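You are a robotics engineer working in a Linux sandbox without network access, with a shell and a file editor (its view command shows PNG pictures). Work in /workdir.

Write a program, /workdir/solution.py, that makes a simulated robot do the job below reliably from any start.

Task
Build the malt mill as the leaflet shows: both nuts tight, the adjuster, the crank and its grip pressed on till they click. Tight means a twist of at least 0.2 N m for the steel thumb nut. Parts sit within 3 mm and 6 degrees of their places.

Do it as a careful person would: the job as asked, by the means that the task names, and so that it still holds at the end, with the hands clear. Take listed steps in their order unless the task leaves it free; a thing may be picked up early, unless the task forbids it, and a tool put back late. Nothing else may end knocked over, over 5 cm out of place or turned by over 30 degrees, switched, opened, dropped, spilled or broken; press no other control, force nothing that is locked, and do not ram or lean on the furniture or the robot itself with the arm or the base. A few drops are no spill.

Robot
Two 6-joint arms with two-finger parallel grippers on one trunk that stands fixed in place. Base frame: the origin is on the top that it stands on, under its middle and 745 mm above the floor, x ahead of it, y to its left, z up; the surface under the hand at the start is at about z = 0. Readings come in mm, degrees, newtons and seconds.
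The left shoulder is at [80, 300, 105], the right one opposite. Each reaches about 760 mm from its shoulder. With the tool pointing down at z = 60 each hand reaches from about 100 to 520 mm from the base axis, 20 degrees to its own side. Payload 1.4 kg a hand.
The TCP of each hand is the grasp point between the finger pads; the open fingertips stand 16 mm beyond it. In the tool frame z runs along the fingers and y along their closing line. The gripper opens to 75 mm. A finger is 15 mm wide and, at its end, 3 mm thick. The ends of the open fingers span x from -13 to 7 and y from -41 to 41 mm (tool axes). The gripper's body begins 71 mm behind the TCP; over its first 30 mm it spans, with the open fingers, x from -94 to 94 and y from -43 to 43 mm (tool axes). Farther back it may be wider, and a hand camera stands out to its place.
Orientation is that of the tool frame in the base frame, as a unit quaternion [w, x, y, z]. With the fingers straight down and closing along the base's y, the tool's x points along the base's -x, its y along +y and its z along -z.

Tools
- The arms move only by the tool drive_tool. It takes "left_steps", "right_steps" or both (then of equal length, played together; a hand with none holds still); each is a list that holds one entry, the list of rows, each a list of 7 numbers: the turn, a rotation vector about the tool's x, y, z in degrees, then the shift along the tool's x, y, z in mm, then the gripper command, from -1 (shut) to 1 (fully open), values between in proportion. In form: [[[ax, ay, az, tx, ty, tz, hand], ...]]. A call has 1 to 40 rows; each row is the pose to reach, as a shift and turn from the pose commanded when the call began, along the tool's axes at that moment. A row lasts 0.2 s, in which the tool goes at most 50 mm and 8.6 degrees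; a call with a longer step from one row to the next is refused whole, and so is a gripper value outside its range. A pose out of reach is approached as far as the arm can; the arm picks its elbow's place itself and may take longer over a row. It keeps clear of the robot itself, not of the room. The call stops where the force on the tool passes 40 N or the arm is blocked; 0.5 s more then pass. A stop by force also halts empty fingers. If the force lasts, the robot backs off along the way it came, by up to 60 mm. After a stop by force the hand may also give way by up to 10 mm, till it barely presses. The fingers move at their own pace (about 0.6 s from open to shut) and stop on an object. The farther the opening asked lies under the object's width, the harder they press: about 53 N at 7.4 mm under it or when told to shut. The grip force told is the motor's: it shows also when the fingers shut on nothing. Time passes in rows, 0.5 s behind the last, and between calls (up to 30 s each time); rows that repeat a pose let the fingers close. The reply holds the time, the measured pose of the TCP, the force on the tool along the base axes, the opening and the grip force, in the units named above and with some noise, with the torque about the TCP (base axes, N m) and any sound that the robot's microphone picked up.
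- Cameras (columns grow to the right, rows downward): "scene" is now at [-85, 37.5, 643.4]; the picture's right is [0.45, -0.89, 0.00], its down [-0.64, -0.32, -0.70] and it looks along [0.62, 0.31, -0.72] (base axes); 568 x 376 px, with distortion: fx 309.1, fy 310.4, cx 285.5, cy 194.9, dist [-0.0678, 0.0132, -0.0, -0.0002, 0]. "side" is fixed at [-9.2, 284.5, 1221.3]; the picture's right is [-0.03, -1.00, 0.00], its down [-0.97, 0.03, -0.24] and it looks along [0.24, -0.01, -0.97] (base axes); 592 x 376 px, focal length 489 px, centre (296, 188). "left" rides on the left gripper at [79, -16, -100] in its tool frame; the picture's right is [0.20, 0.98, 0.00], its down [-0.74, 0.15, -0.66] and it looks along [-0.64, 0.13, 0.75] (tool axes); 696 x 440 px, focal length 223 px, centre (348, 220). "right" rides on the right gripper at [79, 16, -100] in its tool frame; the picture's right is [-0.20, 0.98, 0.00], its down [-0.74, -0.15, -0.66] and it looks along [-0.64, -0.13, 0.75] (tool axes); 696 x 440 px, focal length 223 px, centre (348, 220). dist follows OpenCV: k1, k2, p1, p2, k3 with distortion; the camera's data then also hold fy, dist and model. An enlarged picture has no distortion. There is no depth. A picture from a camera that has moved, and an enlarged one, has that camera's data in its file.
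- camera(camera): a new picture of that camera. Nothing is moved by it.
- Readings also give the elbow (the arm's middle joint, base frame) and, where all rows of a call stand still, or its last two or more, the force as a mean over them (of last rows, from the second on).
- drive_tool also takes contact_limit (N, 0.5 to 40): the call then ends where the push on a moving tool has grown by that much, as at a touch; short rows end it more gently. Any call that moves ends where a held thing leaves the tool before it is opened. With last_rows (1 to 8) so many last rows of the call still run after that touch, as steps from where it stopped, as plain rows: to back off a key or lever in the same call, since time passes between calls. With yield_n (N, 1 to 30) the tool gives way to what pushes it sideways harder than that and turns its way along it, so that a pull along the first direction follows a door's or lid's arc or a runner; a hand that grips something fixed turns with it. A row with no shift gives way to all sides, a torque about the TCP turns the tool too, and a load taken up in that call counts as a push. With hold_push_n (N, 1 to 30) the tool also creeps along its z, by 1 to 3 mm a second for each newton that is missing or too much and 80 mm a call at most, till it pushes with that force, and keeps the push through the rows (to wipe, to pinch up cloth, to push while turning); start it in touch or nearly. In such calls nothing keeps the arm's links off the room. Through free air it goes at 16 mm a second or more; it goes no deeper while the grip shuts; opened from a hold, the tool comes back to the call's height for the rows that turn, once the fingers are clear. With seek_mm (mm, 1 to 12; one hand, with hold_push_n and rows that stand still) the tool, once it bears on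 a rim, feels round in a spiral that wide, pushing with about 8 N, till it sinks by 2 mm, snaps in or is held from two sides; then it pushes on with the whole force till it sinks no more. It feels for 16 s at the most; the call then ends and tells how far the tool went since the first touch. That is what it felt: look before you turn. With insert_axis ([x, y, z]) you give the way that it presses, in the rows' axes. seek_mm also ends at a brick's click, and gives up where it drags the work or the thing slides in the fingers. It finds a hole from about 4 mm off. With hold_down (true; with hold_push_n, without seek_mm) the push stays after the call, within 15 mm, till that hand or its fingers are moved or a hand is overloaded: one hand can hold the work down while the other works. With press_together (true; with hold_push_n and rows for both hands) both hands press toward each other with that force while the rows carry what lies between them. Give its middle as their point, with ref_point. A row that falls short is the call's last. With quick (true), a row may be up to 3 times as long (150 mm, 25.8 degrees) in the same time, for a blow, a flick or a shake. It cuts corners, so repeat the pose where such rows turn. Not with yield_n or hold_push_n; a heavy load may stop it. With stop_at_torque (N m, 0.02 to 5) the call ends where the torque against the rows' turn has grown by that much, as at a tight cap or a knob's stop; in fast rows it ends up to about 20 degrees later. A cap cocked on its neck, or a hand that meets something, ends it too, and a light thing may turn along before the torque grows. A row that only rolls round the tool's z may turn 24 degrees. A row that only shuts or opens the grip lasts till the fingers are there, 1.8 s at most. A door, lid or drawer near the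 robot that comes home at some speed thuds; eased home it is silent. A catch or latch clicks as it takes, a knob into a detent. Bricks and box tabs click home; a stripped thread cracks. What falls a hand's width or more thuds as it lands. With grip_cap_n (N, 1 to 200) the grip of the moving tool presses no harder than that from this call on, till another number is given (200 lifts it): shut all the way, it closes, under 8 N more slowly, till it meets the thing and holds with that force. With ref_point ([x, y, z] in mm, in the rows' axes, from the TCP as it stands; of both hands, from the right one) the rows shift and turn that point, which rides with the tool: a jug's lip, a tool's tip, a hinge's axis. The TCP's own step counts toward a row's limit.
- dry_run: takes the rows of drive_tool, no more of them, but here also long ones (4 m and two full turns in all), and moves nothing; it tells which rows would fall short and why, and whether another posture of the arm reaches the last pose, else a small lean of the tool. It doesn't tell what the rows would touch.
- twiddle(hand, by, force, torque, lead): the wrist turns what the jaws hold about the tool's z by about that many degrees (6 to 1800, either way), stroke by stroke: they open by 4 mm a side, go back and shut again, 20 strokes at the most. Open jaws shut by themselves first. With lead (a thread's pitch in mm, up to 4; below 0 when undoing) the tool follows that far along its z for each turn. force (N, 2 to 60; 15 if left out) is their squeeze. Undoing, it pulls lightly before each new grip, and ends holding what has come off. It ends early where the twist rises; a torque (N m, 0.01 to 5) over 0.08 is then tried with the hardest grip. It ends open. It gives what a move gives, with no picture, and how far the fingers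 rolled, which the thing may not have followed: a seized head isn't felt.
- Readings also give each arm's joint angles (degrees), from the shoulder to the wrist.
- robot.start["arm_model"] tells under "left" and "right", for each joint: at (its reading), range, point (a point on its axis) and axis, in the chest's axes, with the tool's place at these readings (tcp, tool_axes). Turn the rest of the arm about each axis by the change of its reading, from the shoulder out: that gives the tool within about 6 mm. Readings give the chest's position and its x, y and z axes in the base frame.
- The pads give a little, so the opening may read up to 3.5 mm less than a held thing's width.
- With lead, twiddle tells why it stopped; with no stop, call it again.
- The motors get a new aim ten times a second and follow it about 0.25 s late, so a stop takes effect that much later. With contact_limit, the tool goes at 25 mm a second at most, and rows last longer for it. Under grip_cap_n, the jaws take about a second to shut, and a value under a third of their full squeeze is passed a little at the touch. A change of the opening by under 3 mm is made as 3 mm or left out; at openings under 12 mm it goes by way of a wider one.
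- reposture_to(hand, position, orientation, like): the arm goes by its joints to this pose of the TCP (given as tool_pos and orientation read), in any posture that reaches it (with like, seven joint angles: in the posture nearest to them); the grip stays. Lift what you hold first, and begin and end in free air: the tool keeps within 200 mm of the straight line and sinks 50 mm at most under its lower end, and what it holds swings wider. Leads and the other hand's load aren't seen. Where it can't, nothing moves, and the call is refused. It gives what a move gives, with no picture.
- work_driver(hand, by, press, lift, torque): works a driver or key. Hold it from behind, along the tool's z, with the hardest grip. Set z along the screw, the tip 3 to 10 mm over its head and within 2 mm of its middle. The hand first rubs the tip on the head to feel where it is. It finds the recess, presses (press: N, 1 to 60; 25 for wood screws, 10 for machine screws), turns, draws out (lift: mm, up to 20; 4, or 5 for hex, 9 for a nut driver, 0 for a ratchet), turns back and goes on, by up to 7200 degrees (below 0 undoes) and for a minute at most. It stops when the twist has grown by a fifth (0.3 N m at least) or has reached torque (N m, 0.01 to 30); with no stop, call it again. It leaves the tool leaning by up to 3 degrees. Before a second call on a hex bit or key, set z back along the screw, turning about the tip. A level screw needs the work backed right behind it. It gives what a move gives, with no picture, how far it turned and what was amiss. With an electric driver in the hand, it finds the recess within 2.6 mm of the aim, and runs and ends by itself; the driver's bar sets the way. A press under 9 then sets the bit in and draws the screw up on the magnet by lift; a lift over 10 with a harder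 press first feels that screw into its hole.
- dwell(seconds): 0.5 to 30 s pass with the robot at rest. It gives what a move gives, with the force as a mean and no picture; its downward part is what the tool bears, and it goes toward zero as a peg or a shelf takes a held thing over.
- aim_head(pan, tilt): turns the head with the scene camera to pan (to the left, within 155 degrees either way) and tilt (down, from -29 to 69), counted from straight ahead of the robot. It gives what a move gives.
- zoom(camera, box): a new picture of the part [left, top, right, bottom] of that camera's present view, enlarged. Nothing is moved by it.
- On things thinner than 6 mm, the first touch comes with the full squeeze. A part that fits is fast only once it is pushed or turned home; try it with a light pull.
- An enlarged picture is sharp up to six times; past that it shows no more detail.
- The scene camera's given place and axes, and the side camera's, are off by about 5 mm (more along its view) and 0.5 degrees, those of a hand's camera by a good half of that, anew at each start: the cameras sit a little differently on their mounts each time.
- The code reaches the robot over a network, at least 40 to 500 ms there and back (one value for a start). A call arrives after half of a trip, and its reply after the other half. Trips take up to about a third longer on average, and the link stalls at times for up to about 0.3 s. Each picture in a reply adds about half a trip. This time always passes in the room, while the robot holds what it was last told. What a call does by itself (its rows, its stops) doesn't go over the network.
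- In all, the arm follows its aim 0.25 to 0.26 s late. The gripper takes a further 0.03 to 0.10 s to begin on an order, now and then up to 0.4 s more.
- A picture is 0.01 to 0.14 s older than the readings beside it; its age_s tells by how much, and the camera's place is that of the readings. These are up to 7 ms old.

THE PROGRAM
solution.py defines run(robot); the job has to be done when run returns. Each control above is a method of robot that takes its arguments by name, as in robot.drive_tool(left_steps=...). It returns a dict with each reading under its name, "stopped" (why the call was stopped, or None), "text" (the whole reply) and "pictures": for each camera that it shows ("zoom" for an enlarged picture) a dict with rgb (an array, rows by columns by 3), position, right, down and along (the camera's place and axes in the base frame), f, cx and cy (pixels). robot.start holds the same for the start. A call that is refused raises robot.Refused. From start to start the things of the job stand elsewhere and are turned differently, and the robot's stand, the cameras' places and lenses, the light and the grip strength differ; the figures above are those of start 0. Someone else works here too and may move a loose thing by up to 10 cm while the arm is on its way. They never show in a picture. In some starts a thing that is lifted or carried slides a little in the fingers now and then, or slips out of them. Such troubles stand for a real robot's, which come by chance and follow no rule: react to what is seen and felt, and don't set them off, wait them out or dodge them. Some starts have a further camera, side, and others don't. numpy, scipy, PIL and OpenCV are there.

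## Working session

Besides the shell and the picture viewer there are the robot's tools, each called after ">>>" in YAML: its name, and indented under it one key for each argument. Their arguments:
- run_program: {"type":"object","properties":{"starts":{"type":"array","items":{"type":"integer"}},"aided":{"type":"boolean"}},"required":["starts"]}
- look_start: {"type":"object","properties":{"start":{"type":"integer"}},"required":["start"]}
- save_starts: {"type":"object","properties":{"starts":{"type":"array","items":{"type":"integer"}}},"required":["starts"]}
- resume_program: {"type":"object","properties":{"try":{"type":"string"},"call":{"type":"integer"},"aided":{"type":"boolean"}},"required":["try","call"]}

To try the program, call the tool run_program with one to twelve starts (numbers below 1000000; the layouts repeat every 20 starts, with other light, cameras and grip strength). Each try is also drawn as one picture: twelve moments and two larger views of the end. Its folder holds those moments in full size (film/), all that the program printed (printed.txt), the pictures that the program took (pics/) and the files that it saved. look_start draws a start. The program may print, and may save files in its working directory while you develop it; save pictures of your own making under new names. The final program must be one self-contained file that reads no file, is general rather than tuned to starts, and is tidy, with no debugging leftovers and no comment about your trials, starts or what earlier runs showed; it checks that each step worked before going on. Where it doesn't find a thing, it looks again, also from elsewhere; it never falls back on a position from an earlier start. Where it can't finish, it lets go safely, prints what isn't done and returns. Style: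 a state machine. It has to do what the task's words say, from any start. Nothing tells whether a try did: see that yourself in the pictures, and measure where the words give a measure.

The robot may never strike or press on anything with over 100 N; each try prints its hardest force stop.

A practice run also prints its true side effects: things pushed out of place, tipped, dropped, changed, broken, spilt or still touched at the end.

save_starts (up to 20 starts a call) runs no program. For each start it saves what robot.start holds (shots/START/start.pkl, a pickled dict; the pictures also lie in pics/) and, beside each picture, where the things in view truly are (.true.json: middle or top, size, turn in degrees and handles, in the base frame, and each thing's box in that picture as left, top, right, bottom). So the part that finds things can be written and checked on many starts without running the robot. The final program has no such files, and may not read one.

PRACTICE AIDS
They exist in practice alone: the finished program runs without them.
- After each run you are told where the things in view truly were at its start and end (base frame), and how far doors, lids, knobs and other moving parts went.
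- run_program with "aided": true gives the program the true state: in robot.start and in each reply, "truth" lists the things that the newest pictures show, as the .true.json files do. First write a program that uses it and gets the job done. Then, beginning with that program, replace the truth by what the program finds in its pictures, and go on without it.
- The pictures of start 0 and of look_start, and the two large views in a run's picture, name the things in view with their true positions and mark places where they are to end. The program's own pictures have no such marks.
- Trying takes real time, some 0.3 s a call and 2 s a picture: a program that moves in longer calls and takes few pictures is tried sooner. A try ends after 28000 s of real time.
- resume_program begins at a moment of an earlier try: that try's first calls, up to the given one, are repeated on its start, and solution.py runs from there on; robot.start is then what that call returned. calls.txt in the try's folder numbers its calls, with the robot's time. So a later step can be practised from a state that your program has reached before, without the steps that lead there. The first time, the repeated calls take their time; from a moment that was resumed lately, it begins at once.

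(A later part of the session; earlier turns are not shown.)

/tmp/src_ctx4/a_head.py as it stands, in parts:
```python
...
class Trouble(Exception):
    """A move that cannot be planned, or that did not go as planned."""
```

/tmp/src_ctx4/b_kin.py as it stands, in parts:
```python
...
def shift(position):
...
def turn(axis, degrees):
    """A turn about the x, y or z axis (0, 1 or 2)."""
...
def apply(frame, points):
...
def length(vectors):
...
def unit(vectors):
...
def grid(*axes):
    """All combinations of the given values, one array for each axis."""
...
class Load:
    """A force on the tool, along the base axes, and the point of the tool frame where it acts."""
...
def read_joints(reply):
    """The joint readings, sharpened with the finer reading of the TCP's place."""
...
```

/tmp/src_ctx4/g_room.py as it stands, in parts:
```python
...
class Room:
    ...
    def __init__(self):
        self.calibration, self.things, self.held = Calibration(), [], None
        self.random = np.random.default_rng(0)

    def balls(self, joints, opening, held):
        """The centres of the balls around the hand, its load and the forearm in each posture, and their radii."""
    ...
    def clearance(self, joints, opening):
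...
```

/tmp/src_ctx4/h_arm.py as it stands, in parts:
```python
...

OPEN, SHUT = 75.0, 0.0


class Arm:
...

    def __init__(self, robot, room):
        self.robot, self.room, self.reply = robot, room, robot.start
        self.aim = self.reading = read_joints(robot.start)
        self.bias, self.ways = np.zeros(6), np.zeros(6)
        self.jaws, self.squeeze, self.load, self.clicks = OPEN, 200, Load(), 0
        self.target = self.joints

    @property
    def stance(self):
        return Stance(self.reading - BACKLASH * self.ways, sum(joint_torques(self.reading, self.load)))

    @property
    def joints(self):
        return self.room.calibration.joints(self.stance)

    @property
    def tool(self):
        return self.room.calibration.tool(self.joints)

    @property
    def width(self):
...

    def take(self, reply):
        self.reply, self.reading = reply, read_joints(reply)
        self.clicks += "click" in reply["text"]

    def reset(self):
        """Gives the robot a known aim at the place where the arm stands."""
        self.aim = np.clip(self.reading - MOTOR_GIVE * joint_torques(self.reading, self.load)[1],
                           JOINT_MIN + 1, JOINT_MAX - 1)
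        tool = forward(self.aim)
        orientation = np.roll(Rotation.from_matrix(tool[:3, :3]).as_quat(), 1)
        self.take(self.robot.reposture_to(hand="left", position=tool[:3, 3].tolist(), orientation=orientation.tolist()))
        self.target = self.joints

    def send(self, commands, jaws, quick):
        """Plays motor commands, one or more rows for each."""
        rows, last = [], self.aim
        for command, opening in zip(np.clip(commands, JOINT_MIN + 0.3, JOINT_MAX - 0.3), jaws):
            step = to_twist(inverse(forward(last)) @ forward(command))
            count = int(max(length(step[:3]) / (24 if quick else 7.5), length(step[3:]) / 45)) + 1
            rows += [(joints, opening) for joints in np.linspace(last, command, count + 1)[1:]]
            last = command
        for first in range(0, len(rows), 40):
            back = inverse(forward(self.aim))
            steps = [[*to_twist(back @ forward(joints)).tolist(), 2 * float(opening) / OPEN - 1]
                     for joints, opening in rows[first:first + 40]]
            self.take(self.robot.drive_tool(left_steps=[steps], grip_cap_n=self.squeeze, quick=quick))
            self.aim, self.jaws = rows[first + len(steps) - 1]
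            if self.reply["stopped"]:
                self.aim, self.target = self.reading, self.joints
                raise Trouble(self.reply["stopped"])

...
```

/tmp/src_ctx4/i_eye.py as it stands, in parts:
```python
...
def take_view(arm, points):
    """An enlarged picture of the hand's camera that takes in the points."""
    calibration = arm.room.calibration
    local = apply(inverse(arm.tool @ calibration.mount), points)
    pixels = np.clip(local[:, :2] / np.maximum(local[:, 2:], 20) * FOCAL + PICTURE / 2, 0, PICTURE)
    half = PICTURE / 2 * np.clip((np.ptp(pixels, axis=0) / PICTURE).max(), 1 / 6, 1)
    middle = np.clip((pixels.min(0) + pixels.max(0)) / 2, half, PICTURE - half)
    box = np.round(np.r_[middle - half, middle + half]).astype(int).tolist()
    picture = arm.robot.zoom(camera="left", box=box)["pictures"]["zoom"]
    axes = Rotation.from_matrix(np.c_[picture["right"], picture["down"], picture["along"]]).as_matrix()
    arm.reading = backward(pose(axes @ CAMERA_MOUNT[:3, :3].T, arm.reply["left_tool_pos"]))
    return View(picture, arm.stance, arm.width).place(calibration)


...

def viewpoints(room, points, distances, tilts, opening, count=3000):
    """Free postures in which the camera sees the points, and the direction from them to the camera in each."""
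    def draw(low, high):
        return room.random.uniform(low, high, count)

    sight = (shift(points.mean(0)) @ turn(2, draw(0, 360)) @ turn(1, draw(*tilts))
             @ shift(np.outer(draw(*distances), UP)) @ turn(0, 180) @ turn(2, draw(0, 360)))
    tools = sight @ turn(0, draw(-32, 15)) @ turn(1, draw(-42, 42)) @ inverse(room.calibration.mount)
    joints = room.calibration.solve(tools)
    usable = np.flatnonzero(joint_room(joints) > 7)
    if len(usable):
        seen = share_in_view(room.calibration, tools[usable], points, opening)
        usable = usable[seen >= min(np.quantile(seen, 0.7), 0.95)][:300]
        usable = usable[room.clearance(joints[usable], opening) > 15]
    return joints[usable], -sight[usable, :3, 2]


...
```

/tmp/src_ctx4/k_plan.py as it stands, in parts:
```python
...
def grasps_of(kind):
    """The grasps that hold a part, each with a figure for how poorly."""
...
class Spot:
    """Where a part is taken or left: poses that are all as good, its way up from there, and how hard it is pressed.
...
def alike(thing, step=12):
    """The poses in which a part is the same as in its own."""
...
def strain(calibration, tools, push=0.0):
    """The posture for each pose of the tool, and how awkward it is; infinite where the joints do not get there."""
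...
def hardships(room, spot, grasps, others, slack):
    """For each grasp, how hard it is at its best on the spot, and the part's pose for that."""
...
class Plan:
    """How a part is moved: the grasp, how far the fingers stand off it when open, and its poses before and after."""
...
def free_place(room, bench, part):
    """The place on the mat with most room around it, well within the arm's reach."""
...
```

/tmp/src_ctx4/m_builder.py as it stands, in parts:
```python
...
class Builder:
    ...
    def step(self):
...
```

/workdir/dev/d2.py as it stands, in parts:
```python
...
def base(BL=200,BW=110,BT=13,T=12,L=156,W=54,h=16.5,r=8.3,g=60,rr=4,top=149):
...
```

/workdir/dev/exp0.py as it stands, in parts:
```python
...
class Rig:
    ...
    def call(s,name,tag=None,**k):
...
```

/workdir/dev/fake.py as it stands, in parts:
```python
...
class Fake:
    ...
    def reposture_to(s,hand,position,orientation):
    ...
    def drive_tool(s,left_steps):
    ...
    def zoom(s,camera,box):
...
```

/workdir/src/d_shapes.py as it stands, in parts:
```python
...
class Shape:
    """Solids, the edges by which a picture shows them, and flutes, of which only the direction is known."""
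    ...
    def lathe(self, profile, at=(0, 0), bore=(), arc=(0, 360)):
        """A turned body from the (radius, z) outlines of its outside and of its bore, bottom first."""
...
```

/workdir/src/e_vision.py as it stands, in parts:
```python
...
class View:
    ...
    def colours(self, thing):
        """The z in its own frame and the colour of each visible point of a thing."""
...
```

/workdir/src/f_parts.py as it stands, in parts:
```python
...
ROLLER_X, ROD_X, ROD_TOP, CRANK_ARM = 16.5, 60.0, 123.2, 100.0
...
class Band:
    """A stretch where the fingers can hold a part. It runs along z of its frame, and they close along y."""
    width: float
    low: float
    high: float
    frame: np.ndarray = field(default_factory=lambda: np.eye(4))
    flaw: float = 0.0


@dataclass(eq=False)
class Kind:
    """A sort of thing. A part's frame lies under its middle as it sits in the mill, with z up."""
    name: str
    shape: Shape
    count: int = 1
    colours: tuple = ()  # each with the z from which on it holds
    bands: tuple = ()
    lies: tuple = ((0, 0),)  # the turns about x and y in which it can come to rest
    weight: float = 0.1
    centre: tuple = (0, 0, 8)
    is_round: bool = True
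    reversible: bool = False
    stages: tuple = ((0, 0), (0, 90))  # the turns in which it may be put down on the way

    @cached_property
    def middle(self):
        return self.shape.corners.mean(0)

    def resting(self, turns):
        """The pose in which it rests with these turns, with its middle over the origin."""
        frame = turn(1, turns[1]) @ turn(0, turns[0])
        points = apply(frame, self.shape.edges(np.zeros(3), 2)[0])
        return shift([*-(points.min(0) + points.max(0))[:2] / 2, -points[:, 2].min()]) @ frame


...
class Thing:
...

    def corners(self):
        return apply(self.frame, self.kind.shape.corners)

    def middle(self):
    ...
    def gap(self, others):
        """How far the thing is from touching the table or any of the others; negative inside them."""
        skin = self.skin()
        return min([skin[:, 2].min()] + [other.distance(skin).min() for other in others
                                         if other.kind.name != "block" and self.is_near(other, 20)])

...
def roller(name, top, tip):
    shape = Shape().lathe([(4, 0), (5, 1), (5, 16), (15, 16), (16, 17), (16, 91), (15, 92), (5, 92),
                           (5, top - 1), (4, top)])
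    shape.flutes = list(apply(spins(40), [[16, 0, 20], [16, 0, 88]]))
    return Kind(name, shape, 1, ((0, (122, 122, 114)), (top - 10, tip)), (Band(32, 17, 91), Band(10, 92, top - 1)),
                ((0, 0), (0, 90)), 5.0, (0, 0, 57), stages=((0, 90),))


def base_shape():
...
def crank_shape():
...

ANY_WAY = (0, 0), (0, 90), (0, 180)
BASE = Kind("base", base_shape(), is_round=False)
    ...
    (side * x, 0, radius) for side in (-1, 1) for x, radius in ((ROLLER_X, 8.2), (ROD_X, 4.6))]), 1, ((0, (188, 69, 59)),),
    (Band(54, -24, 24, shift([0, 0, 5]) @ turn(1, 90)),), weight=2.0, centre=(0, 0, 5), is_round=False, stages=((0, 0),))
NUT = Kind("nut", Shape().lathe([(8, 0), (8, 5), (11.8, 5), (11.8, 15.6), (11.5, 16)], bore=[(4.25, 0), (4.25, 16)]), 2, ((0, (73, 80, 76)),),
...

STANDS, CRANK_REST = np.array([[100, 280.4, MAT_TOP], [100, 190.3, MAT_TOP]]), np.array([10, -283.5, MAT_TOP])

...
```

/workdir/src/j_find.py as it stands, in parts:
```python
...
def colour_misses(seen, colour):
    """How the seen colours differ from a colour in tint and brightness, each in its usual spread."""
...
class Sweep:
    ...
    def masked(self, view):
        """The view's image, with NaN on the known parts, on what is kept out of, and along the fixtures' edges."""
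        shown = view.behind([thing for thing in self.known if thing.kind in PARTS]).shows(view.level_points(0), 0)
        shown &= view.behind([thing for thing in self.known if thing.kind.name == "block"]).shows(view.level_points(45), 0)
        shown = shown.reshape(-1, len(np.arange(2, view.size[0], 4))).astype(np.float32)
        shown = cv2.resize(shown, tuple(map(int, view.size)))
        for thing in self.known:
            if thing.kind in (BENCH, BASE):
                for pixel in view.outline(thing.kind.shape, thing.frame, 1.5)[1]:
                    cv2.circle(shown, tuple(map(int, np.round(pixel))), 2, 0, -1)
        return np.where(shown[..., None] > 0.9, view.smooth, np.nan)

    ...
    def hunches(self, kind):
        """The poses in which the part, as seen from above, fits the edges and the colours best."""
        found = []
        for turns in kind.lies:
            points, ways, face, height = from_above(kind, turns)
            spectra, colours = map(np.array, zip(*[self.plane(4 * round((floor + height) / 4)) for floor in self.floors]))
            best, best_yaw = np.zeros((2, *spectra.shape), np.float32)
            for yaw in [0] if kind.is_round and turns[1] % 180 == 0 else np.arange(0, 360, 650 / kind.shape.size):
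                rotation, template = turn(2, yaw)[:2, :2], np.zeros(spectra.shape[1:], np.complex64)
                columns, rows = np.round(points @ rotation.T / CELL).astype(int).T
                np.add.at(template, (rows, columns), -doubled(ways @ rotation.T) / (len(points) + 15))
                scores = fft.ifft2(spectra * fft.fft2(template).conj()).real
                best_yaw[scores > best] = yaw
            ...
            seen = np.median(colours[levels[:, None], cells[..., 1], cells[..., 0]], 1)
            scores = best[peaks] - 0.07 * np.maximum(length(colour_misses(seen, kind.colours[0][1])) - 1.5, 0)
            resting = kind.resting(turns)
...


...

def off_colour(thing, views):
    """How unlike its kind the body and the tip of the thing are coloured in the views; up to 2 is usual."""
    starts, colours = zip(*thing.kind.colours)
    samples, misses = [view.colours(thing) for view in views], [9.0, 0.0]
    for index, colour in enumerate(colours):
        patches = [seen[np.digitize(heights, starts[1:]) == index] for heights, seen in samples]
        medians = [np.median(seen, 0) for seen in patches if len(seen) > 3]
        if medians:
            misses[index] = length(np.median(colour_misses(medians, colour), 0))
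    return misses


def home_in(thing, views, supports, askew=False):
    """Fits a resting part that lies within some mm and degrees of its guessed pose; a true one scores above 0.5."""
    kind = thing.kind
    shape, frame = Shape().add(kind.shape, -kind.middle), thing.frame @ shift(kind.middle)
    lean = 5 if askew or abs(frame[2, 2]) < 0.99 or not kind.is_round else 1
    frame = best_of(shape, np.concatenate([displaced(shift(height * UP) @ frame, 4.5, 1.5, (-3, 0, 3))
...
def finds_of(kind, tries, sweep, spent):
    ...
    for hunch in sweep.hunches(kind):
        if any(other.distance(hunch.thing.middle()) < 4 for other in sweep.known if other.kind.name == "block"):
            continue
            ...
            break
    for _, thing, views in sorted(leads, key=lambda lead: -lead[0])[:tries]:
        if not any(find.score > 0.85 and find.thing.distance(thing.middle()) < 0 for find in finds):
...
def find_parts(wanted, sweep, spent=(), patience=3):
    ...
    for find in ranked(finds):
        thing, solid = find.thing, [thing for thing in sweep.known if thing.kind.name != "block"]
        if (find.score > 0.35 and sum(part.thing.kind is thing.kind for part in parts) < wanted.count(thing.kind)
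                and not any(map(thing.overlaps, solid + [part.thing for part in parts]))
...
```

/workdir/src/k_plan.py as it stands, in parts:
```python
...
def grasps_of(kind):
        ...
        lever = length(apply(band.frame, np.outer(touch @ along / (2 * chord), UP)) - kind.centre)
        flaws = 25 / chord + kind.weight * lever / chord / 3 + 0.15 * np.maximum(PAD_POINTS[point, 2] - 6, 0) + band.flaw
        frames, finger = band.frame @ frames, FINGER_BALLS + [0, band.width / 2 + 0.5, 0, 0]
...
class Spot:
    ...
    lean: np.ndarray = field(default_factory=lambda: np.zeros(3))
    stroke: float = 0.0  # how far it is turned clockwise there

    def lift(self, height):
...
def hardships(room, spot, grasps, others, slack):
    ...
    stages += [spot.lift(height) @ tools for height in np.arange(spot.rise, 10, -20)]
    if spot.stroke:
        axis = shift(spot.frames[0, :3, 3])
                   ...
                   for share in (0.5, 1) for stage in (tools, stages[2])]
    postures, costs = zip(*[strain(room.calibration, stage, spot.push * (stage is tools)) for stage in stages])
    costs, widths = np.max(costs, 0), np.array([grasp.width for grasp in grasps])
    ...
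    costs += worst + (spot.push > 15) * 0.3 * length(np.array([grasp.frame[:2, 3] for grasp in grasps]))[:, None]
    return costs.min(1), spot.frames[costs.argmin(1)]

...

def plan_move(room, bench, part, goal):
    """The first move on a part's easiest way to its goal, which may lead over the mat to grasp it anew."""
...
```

```bash
cd /workdir && python - <<'E'
s=open('src/j_find.py').read()
a=s.index("def off_colour(");b=s.index("def home_in(")
s=s[:a]+'''def off_colour(thing, views):
    """How unlike its kind the body and the tip of the thing are coloured in the views; up to 2 is usual."""
    samples, tip = [view.colours(thing) for view in views], thing.kind.tip
    start = tip[0] if tip else np.inf
    bodies = [np.median(seen[heights < start], 0) for heights, seen in samples if np.sum(heights < start) > 3]
    tips = [np.quantile(length(colour_misses(seen[heights >= start], tip[1])), 0.25)
            for heights, seen in samples if np.sum(heights >= start) > 3]
    return length(np.median(colour_misses(bodies, thing.kind.colour), 0)) if bodies else 9.0, min(tips, default=0.0)


'''+s[b:]
s=s.replace("kind.colours[0][1]","kind.colour").replace("def home_in(thing, views, supports, askew=False):","def home_in(thing, views, supports):").replace("5 if askew or abs","5 if abs")
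s=s.replace('''thing.kind.name == "block"''','thing.is_block').replace('''other.kind.name == "block"''','other.is_block').replace('''thing.kind.name != "block"''','not thing.is_block')
s=s.replace("    for _, thing, views in sorted(leads","    for _, thing, views in sorted(leads").replace("find.score > 0.35 and","find.score > 0.3 and")
open('src/j_find.py','w').write(s)

s=open('src/f_parts.py').read()
s=s.replace("    colours: tuple = ()  # each with the z from which on it holds\n","    colour: tuple = ()\n")
s=s.replace("    stages: tuple = ((0, 0), (0, 90))  # the turns in which it may be put down on the way\n","    stages: tuple = ((0, 0), (0, 90))  # the turns in which it may be put down on the way\n    tip: tuple = ()  # the z from which on it has another colour, and that colour\n")
s=s.replace('''other.kind.name != "block"''','not other.is_block')
s=s.replace('''    def corners(self):
        return apply(self.frame''','''    @property
    def is_block(self):
        return self.kind.name == "block"

    def corners(self):
        return apply(self.frame''')
s=s.replace('''    return Kind(name, shape, 1, ((0, (122, 122, 114)), (top - 10, tip)), (Band(32, 17, 91), Band(10, 92, top - 1)),
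                ((0, 0), (0, 90)), 5.0, (0, 0, 57), stages=((0, 90),))''','''    return Kind(name, shape, (122, 122, 114), (Band(32, 17, 91), Band(10, 92, top - 1)), ((0, 0), (0, 90)),
                weight=5.0, centre=(0, 0, 57), stages=((0, 90),), tip=(top - 10, tip))''')
s=s.replace("    count: int = 1\n","")
a=s.index("ANY_WAY = ");b=s.index("STANDS, CRANK_REST")
s=s[:a]+'''def plate_shape():
    holes = [(side * x, 0, radius) for side in (-1, 1) for x, radius in ((ROLLER_X, 8.2), (ROD_X, 4.6))]
    return Shape().box((0, 0, 5), (155.7, 53.7, 9.7), holes)


def turned(profile, bore):
    return Shape().lathe(profile, bore=bore)


ANY_WAY = (0, 0), (0, 90), (0, 180)
BASE = Kind("base", base_shape(), is_round=False)
BUSH = Kind("bush", turned([(7.4, 0), (8, 0.6), (8, 9), (11, 9), (11, 15.65), (10.65, 16)], [(5.2, 0), (5.2, 15), (6.2, 16)]),
            (126, 100, 59), (Band(22, 9, 16), Band(16, 1, 9)), ((0, 0), (0, 72), (0, 180)),
            stages=((0, 0), (0, 90), (0, 105)))
LONG_ROLLER, SHORT_ROLLER = roller("long roller", 145, (75, 120, 82)), roller("short roller", 133, (175, 155, 60))
ROLLERS = LONG_ROLLER, SHORT_ROLLER
RING = Kind("ring", turned([(11.5, 0), (11.5, 8.5)], [(5.4, 0), (5.4, 8.5)]), (182, 182, 173), (Band(23, 0, 8.5),),
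            ((0, 0), (0, 40), (0, 90)), centre=(0, 0, 4.25), reversible=True)
TUBE = Kind("tube", turned([(9.9, 0), (9.9, 93)], [(5.2, 0), (5.2, 93)]), (37, 40, 37), (Band(20, 0, 93),),
            ((0, 0), (0, 90)), weight=0.3, centre=(0, 0, 46.5), reversible=True)
PLATE = Kind("end plate", plate_shape(), (188, 69, 59), (Band(54, -24, 24, shift([0, 0, 5]) @ turn(1, 90)),),
             weight=2.0, centre=(0, 0, 5), is_round=False, reversible=True, stages=((0, 0),))
NUT = Kind("nut", turned([(8, 0), (8, 5), (11.8, 5), (11.8, 15.6), (11.5, 16)], [(4.25, 0), (4.25, 16)]), (73, 80, 76),
           (Band(23.6, 5, 16),), ANY_WAY, weight=0.4)
ADJUSTER = Kind("adjuster", turned([(11.5, 0), (11.5, 14.8), (10.3, 16)], [(5.2, 0), (5.2, 12)]), (165, 140, 47),
                (Band(23, 0, 14.8),), ANY_WAY)
CRANK = Kind("crank", crank_shape(), (53, 82, 60),
             (Band(22, 0, 32), Band(21.2, 0, 23, turn(2, 90)), Band(6.8, 33, 67, shift([CRANK_ARM, 0, 0]) @ turn(2, 90)),
              Band(8, 12, 90, shift([0, 0, 28]) @ turn(1, 90) @ turn(2, 90))),
             ((0, 0), (90, 0), (-90, 0), (0, 15), (180, -20)), weight=0.7, centre=(42, 0, 26), is_round=False,
             stages=((0, 15), (-90, 0)), tip=(36, (120, 126, 122)))
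GRIP = Kind("grip", turned([(10.5, 0), (11.5, 1), (11.5, 40), (11.5, 57), (9.5, 60)], [(4.2, 0), (4.2, 40)]),
            (138, 109, 72), (Band(23, 1, 57),), ANY_WAY, weight=0.2, centre=(0, 0, 31))
PARTS = BUSH, LONG_ROLLER, SHORT_ROLLER, RING, TUBE, PLATE, NUT, ADJUSTER, CRANK, GRIP

'''.replace(", is_round=False, reversible=True, stages",", is_round=False, stages")+s[b:]
s=s.replace("    flaw: float = 0.0\n","")
a=s.index("@dataclass(eq=False)\nclass Step")
s=s[:a]+'''CLICK_PUSH, TIGHT = 32.0, 0.45  # N and N m


@dataclass(eq=False)
class Step:
    """A part's seat in the frame of the base, and how far above the seat the part begins to fit."""
    kind: Kind
    seat: tuple
    entry: float
    push: float = 8.0  # how hard it is pressed while it is held
    drop: float = 0.0  # how far above its seat it may be let go
    lean: float = 0.0
    catches: tuple = ()  # further heights at which it may catch
    slack: float = 4.0  # how far above its seat it may stop before it is pressed or screwed
    loose_host: Kind = None  # the part that it goes onto, while that can still sway
    clicks: bool = False


LEAFLET = (
    Step(BUSH, (ROLLER_X, 0, -9), 9, drop=3),
    Step(BUSH, (-ROLLER_X, 0, -9), 9, drop=3),
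    Step(LONG_ROLLER, (ROLLER_X, 0, -9), 16),
    Step(SHORT_ROLLER, (-ROLLER_X, 0, -9), 16),
    Step(RING, (ROLLER_X, 0, 83), 53, drop=3, loose_host=LONG_ROLLER),
    Step(RING, (-ROLLER_X, 0, 83), 41, drop=3, loose_host=SHORT_ROLLER),
    Step(TUBE, (ROD_X, 0, 0), ROD_TOP),
    Step(TUBE, (-ROD_X, 0, 0), ROD_TOP),
    Step(PLATE, (0, 0, 93), 43, lean=9, catches=(31,)),
    Step(BUSH, (ROLLER_X, 0, 94), 42, drop=3, catches=(9,), loose_host=LONG_ROLLER),
    Step(BUSH, (-ROLLER_X, 0, 94), 30, drop=3, catches=(9,), loose_host=SHORT_ROLLER),
    Step(NUT, (ROD_X, 0, 103), 20.2, push=3, drop=7, slack=12),
    Step(NUT, (-ROD_X, 0, 103), 20.2, push=3, drop=7, slack=12),
    Step(ADJUSTER, (-ROLLER_X, 0, 112), 12, push=CLICK_PUSH, slack=7, clicks=True),
    Step(CRANK, (ROLLER_X, 0, 118), 18, push=3, slack=9, clicks=True),
    Step(GRIP, (ROLLER_X + CRANK_ARM, 0, 150), 36, push=CLICK_PUSH, slack=12, loose_host=CRANK, clicks=True))
'''
open('src/f_parts.py','w').write(s)

s=open('src/g_room.py').read()
s=s.replace('''        self.random = np.random.default_rng(0)
''','''        self.random = np.random.default_rng(0)
        self.dislike = np.zeros((3, 3))  # weighs the tool's axes at random, so that a failed plan is not made again
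''')
open('src/g_room.py','w').write(s)

s=open('src/h_arm.py').read()
s=s.replace('''    def take(self, reply):
        self.reply, self.reading = reply, read_joints(reply)
        self.clicks += "click" in reply["text"]
''','''    def call(self, control, **arguments):
        try:
            return getattr(self.robot, control)(**arguments)
        except self.robot.Refused as refusal:
            raise Trouble(f"the robot refuses: {refusal}") from refusal

    def move(self, control, **arguments):
        self.reply = self.call(control, **arguments)
        self.reading = read_joints(self.reply)
        self.clicks += "click" in self.reply["text"]
''')
s=s.replace('''        self.take(self.robot.reposture_to(hand="left", position=tool[:3, 3].tolist(), orientation=orientation.tolist()))
        self.target = self.joints''','''        self.move("reposture_to", hand="left", position=tool[:3, 3].tolist(), orientation=orientation.tolist())
        self.target, self.bias = self.joints, np.zeros(6)''')
s=s.replace('''self.take(self.robot.drive_tool(left_steps=[steps], grip_cap_n=self.squeeze, quick=quick))''','''self.move("drive_tool", left_steps=[steps], grip_cap_n=self.squeeze, quick=quick)''')
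s=s.replace("OPEN, SHUT = 75.0, 0.0","OPEN, SHUT = 75.0, 0.0\nFIRM, GENTLE = 200, 15  # caps on the grip's force").replace("OPEN, 200, Load()","OPEN, FIRM, Load()")
open('src/h_arm.py','w').write(s)

s=open('src/i_eye.py').read()
s=s.replace('arm.robot.zoom(camera="left", box=box)','arm.call("zoom", camera="left", box=box)')
s=s.replace('''def viewpoints(room, points, distances, tilts, opening, count=3000):
    """Free postures in which the camera sees the points, and the direction from them to the camera in each."""
    def draw(low, high):
        return room.random.uniform(low, high, count)
''','''def viewpoints(room, points, distances, tilts, opening, above=0.0):
    """Free postures above a height in which the camera sees the points, and the way from them to the camera in each."""
    def draw(low, high):
        return room.random.uniform(low, high, 8000)
''')
s=s.replace('''        usable = usable[room.clearance(joints[usable], opening) > 15]
''','''        centres, radii, _ = room.balls(joints[usable], opening, room.held)
        usable = usable[(room.clearance(joints[usable], opening) > 15) & ((centres[..., 2] - radii).min(1) > above)]
''')
open('src/i_eye.py','w').write(s)

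s=open('src/k_plan.py').read()
s=s.replace(" + band.flaw","")
s=s.replace("    stroke: float = 0.0  # how far it is turned clockwise there\n","")
a=s.index("    if spot.stroke:");b=s.index("    postures, costs = zip(")
s=s[:a]+s[b:]
s=s.replace('''    return costs.min(1), spot.frames[costs.argmin(1)]''','''    costs += np.maximum(np.sum(tools[..., :3, :3] * room.dislike, (-1, -2)), 0)
    return costs.min(1), spot.frames[costs.argmin(1)]''')
a=s.index("def plan_move(")
s=s[:a]+'''def stages_of(room, bench, part):
    """The spots on the mat where a part may be put down."""
    place, kind = free_place(room, bench, part), part.kind
    return [Spot(alike(Thing(kind, shift(place + UP) @ turn(2, yaw) @ kind.resting(turns)), 90), 25)
            for turns in kind.stages for yaw in range(0, 360, 30)]


def anywhere(room, bench, part):
    """All spots on the mat as one."""
    return Spot(np.concatenate([spot.frames for spot in stages_of(room, bench, part)]), 25)


def plan_move(room, bench, part, goal, rise=25):
    """The first move on a part's easiest way to its goal, which may lead over the mat to grasp it anew, or None."""
    kind, others = part.kind, [thing for thing in room.things if thing is not part]
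    grasps, plans = grasps_of(kind), []
    flaws = np.array([grasp.flaw for grasp in grasps])
    spots = [Spot(alike(part), rise), goal] + stages_of(room, bench, part)
    for slack in (5, 2.5):
        table = []
        for count in (2, len(spots)):
            table += [hardships(room, spot, grasps, others, slack) for spot in spots[len(table):count]]
            costs = np.array([cost for cost, _ in table])
            moves = costs[:, None] + costs[None] + flaws + 10 / slack
            totals, before = dijkstra(moves.min(-1) + 5 + 2 * kind.weight, indices=1, return_predecessors=True)
            if np.isfinite(totals[0]):
                best, after = moves[0, before[0]].argmin(), before[0]
                plans.append(Plan(totals[0], grasps[best], slack, table[0][1][best], table[after][1][best], spots[after]))
                if totals[0] - 2 * kind.weight < (25 if count == 2 else 55):
                    return plans[-1]
    return min(plans, key=lambda plan: plan.cost, default=None)


def plan_leaving(room, grasp, spot):
    """How the part that is held with a grasp is left on a spot."""
    for slack in (5, 2):
        (cost,), (target,) = hardships(room, spot, [grasp], room.things, slack)
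        if np.isfinite(cost):
            return Plan(cost, grasp, slack, None, target, spot)
    raise Trouble("the part cannot be left there as it is held")


def goal_of(step, base):
    """The spot where the hand leaves the part of a step."""
    seat = Thing(step.kind, base.frame @ shift(np.add(step.seat, step.drop * UP)))
    outward = unit((seat.middle() - ARM_FOOT) * [1, 1, 0])
    return Spot(alike(seat), step.entry - step.drop + 5, step.push, step.lean * np.cross(outward, UP))


STROKE_OPENING, FINGERTIP = 33.0, np.array([0, 0, 16.0])


def plan_strokes(room, nut, seat):
    """The grasp with which a nut can be turned farthest on its way to its seat, and the first and last angle of that."""
    others, options = [thing for thing in room.things if thing is not nut], []
    turns = turn(2, np.arange(0, -360, -5))
    for grasp in grasps_of(NUT):
        if grasp.frame[2, 2] < -0.5 and grasp.flaw < 4:
            free = np.ones(len(turns), bool)
            for height in (0, 8):
                joints, costs = strain(room.calibration, seat @ shift(height * UP) @ turns @ grasp.frame)
                free &= costs < 3
                if free.any():
                    free[free] = room.gaps(joints[free], STROKE_OPENING, things=others).min(1) > 3
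            reaches = [np.argmin(np.roll(free, -first)) for first in range(len(free))]
            first, reach = -5.0 * np.argmax(reaches), 5.0 * (max(reaches) - 1)
            options.append((reach - 15 * grasp.flaw + room.random.normal(0, 3), grasp, first, first - reach))
    _, grasp, first, last = max(options, key=lambda option: option[0])
    if first - last < 30:
        raise Trouble("no room to turn the nut")
    return grasp, first, last


def plan_poke(room, point):
    """The pose of the tool in which the shut fingertips press best on a point from above."""
    yaw, tilt = grid(np.arange(0, 360, 10), np.arange(-60, 61, 5))
    tools = shift(point) @ turn(2, yaw) @ turn(1, 180 + tilt) @ shift(-FINGERTIP)
    joints, costs = strain(room.calibration, shift(15 * UP) @ tools)
    costs += strain(room.calibration, tools, CLICK_PUSH)[1] + 0.05 * np.abs(tilt)
    usable = np.flatnonzero(np.isfinite(costs))
    if not len(usable):
        raise Trouble("no way to press on the part")
    gaps = room.gaps(joints[usable], SHUT).min(1)
    return tools[usable[np.argmin(costs[usable] + 30 / np.maximum(gaps, 0.1))]]
'''
open('src/k_plan.py','w').write(s)
E
grep -n "\.count\b\|\.colours" src/*.py | head
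```

```text
src/j_find.py:175:    samples, tip = [view.colours(thing) for view in views], thing.kind.tip
src/j_find.py:255:        finds += finds_of(kind, patience + 2 * wanted.count(kind), sweep, spent)
src/j_find.py:258:        if (find.score > 0.3 and sum(part.thing.kind is thing.kind for part in parts) < wanted.count(thing.kind)
```

```bash
cd /workdir; wc -l src/*; ls dev; cat go
```

```text
    22 src/a_head.py
   181 src/b_kin.py
    58 src/c_calib.py
   136 src/d_shapes.py
   224 src/e_vision.py
   222 src/f_parts.py
   150 src/g_room.py
   136 src/h_arm.py
    58 src/i_eye.py
   262 src/j_find.py
   204 src/k_plan.py
   248 src/l_hand.py
   127 src/m_builder.py
  2028 total
__pycache__
c1.py
cal0.py
d1.py
d2.py
d3.py
d4.py
d5.py
dims.py
e1.py
e2.py
e3.py
e4.py
e5.py
e6.py
e7.py
errm.py
exp0.py
fake.py
g1.py
h.py
kin0.py
lib.py
n1.py
old_sift_calib.py
p1.py
p2.py
p3.py
p4.py
r1.py
r2.py
sfm.py
sheet.py
t1.py
t10.py
t11.py
t12.py
t13.py
t14.py
t15.py
t16.py
t17.py
t18.py
t19.py
t2.py
t3.py
t4.py
t5.py
t6.py
t7.py
t8.py
t9.py
t_cal.py
trk.py
trk2.py
true_fits.pkl
#!/bin/bash
# ./go UNTIL [run:call ...]
u=$1; shift; d=""; for a in "$@"; do s=${a#*start}; d="$d ${s%%:*}:'$a',"; done
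[ -n "$d" ] && st="{$d}" || st=None
printf "import sys;sys.path.insert(0,'/workdir/dev')\nimport h\ndef run(robot): h.run(robot,until=$u,state=$st${CLS:+,cls=h.$CLS}${FIX:+,fix=h.$FIX})\n" > /workdir/solution.py
```

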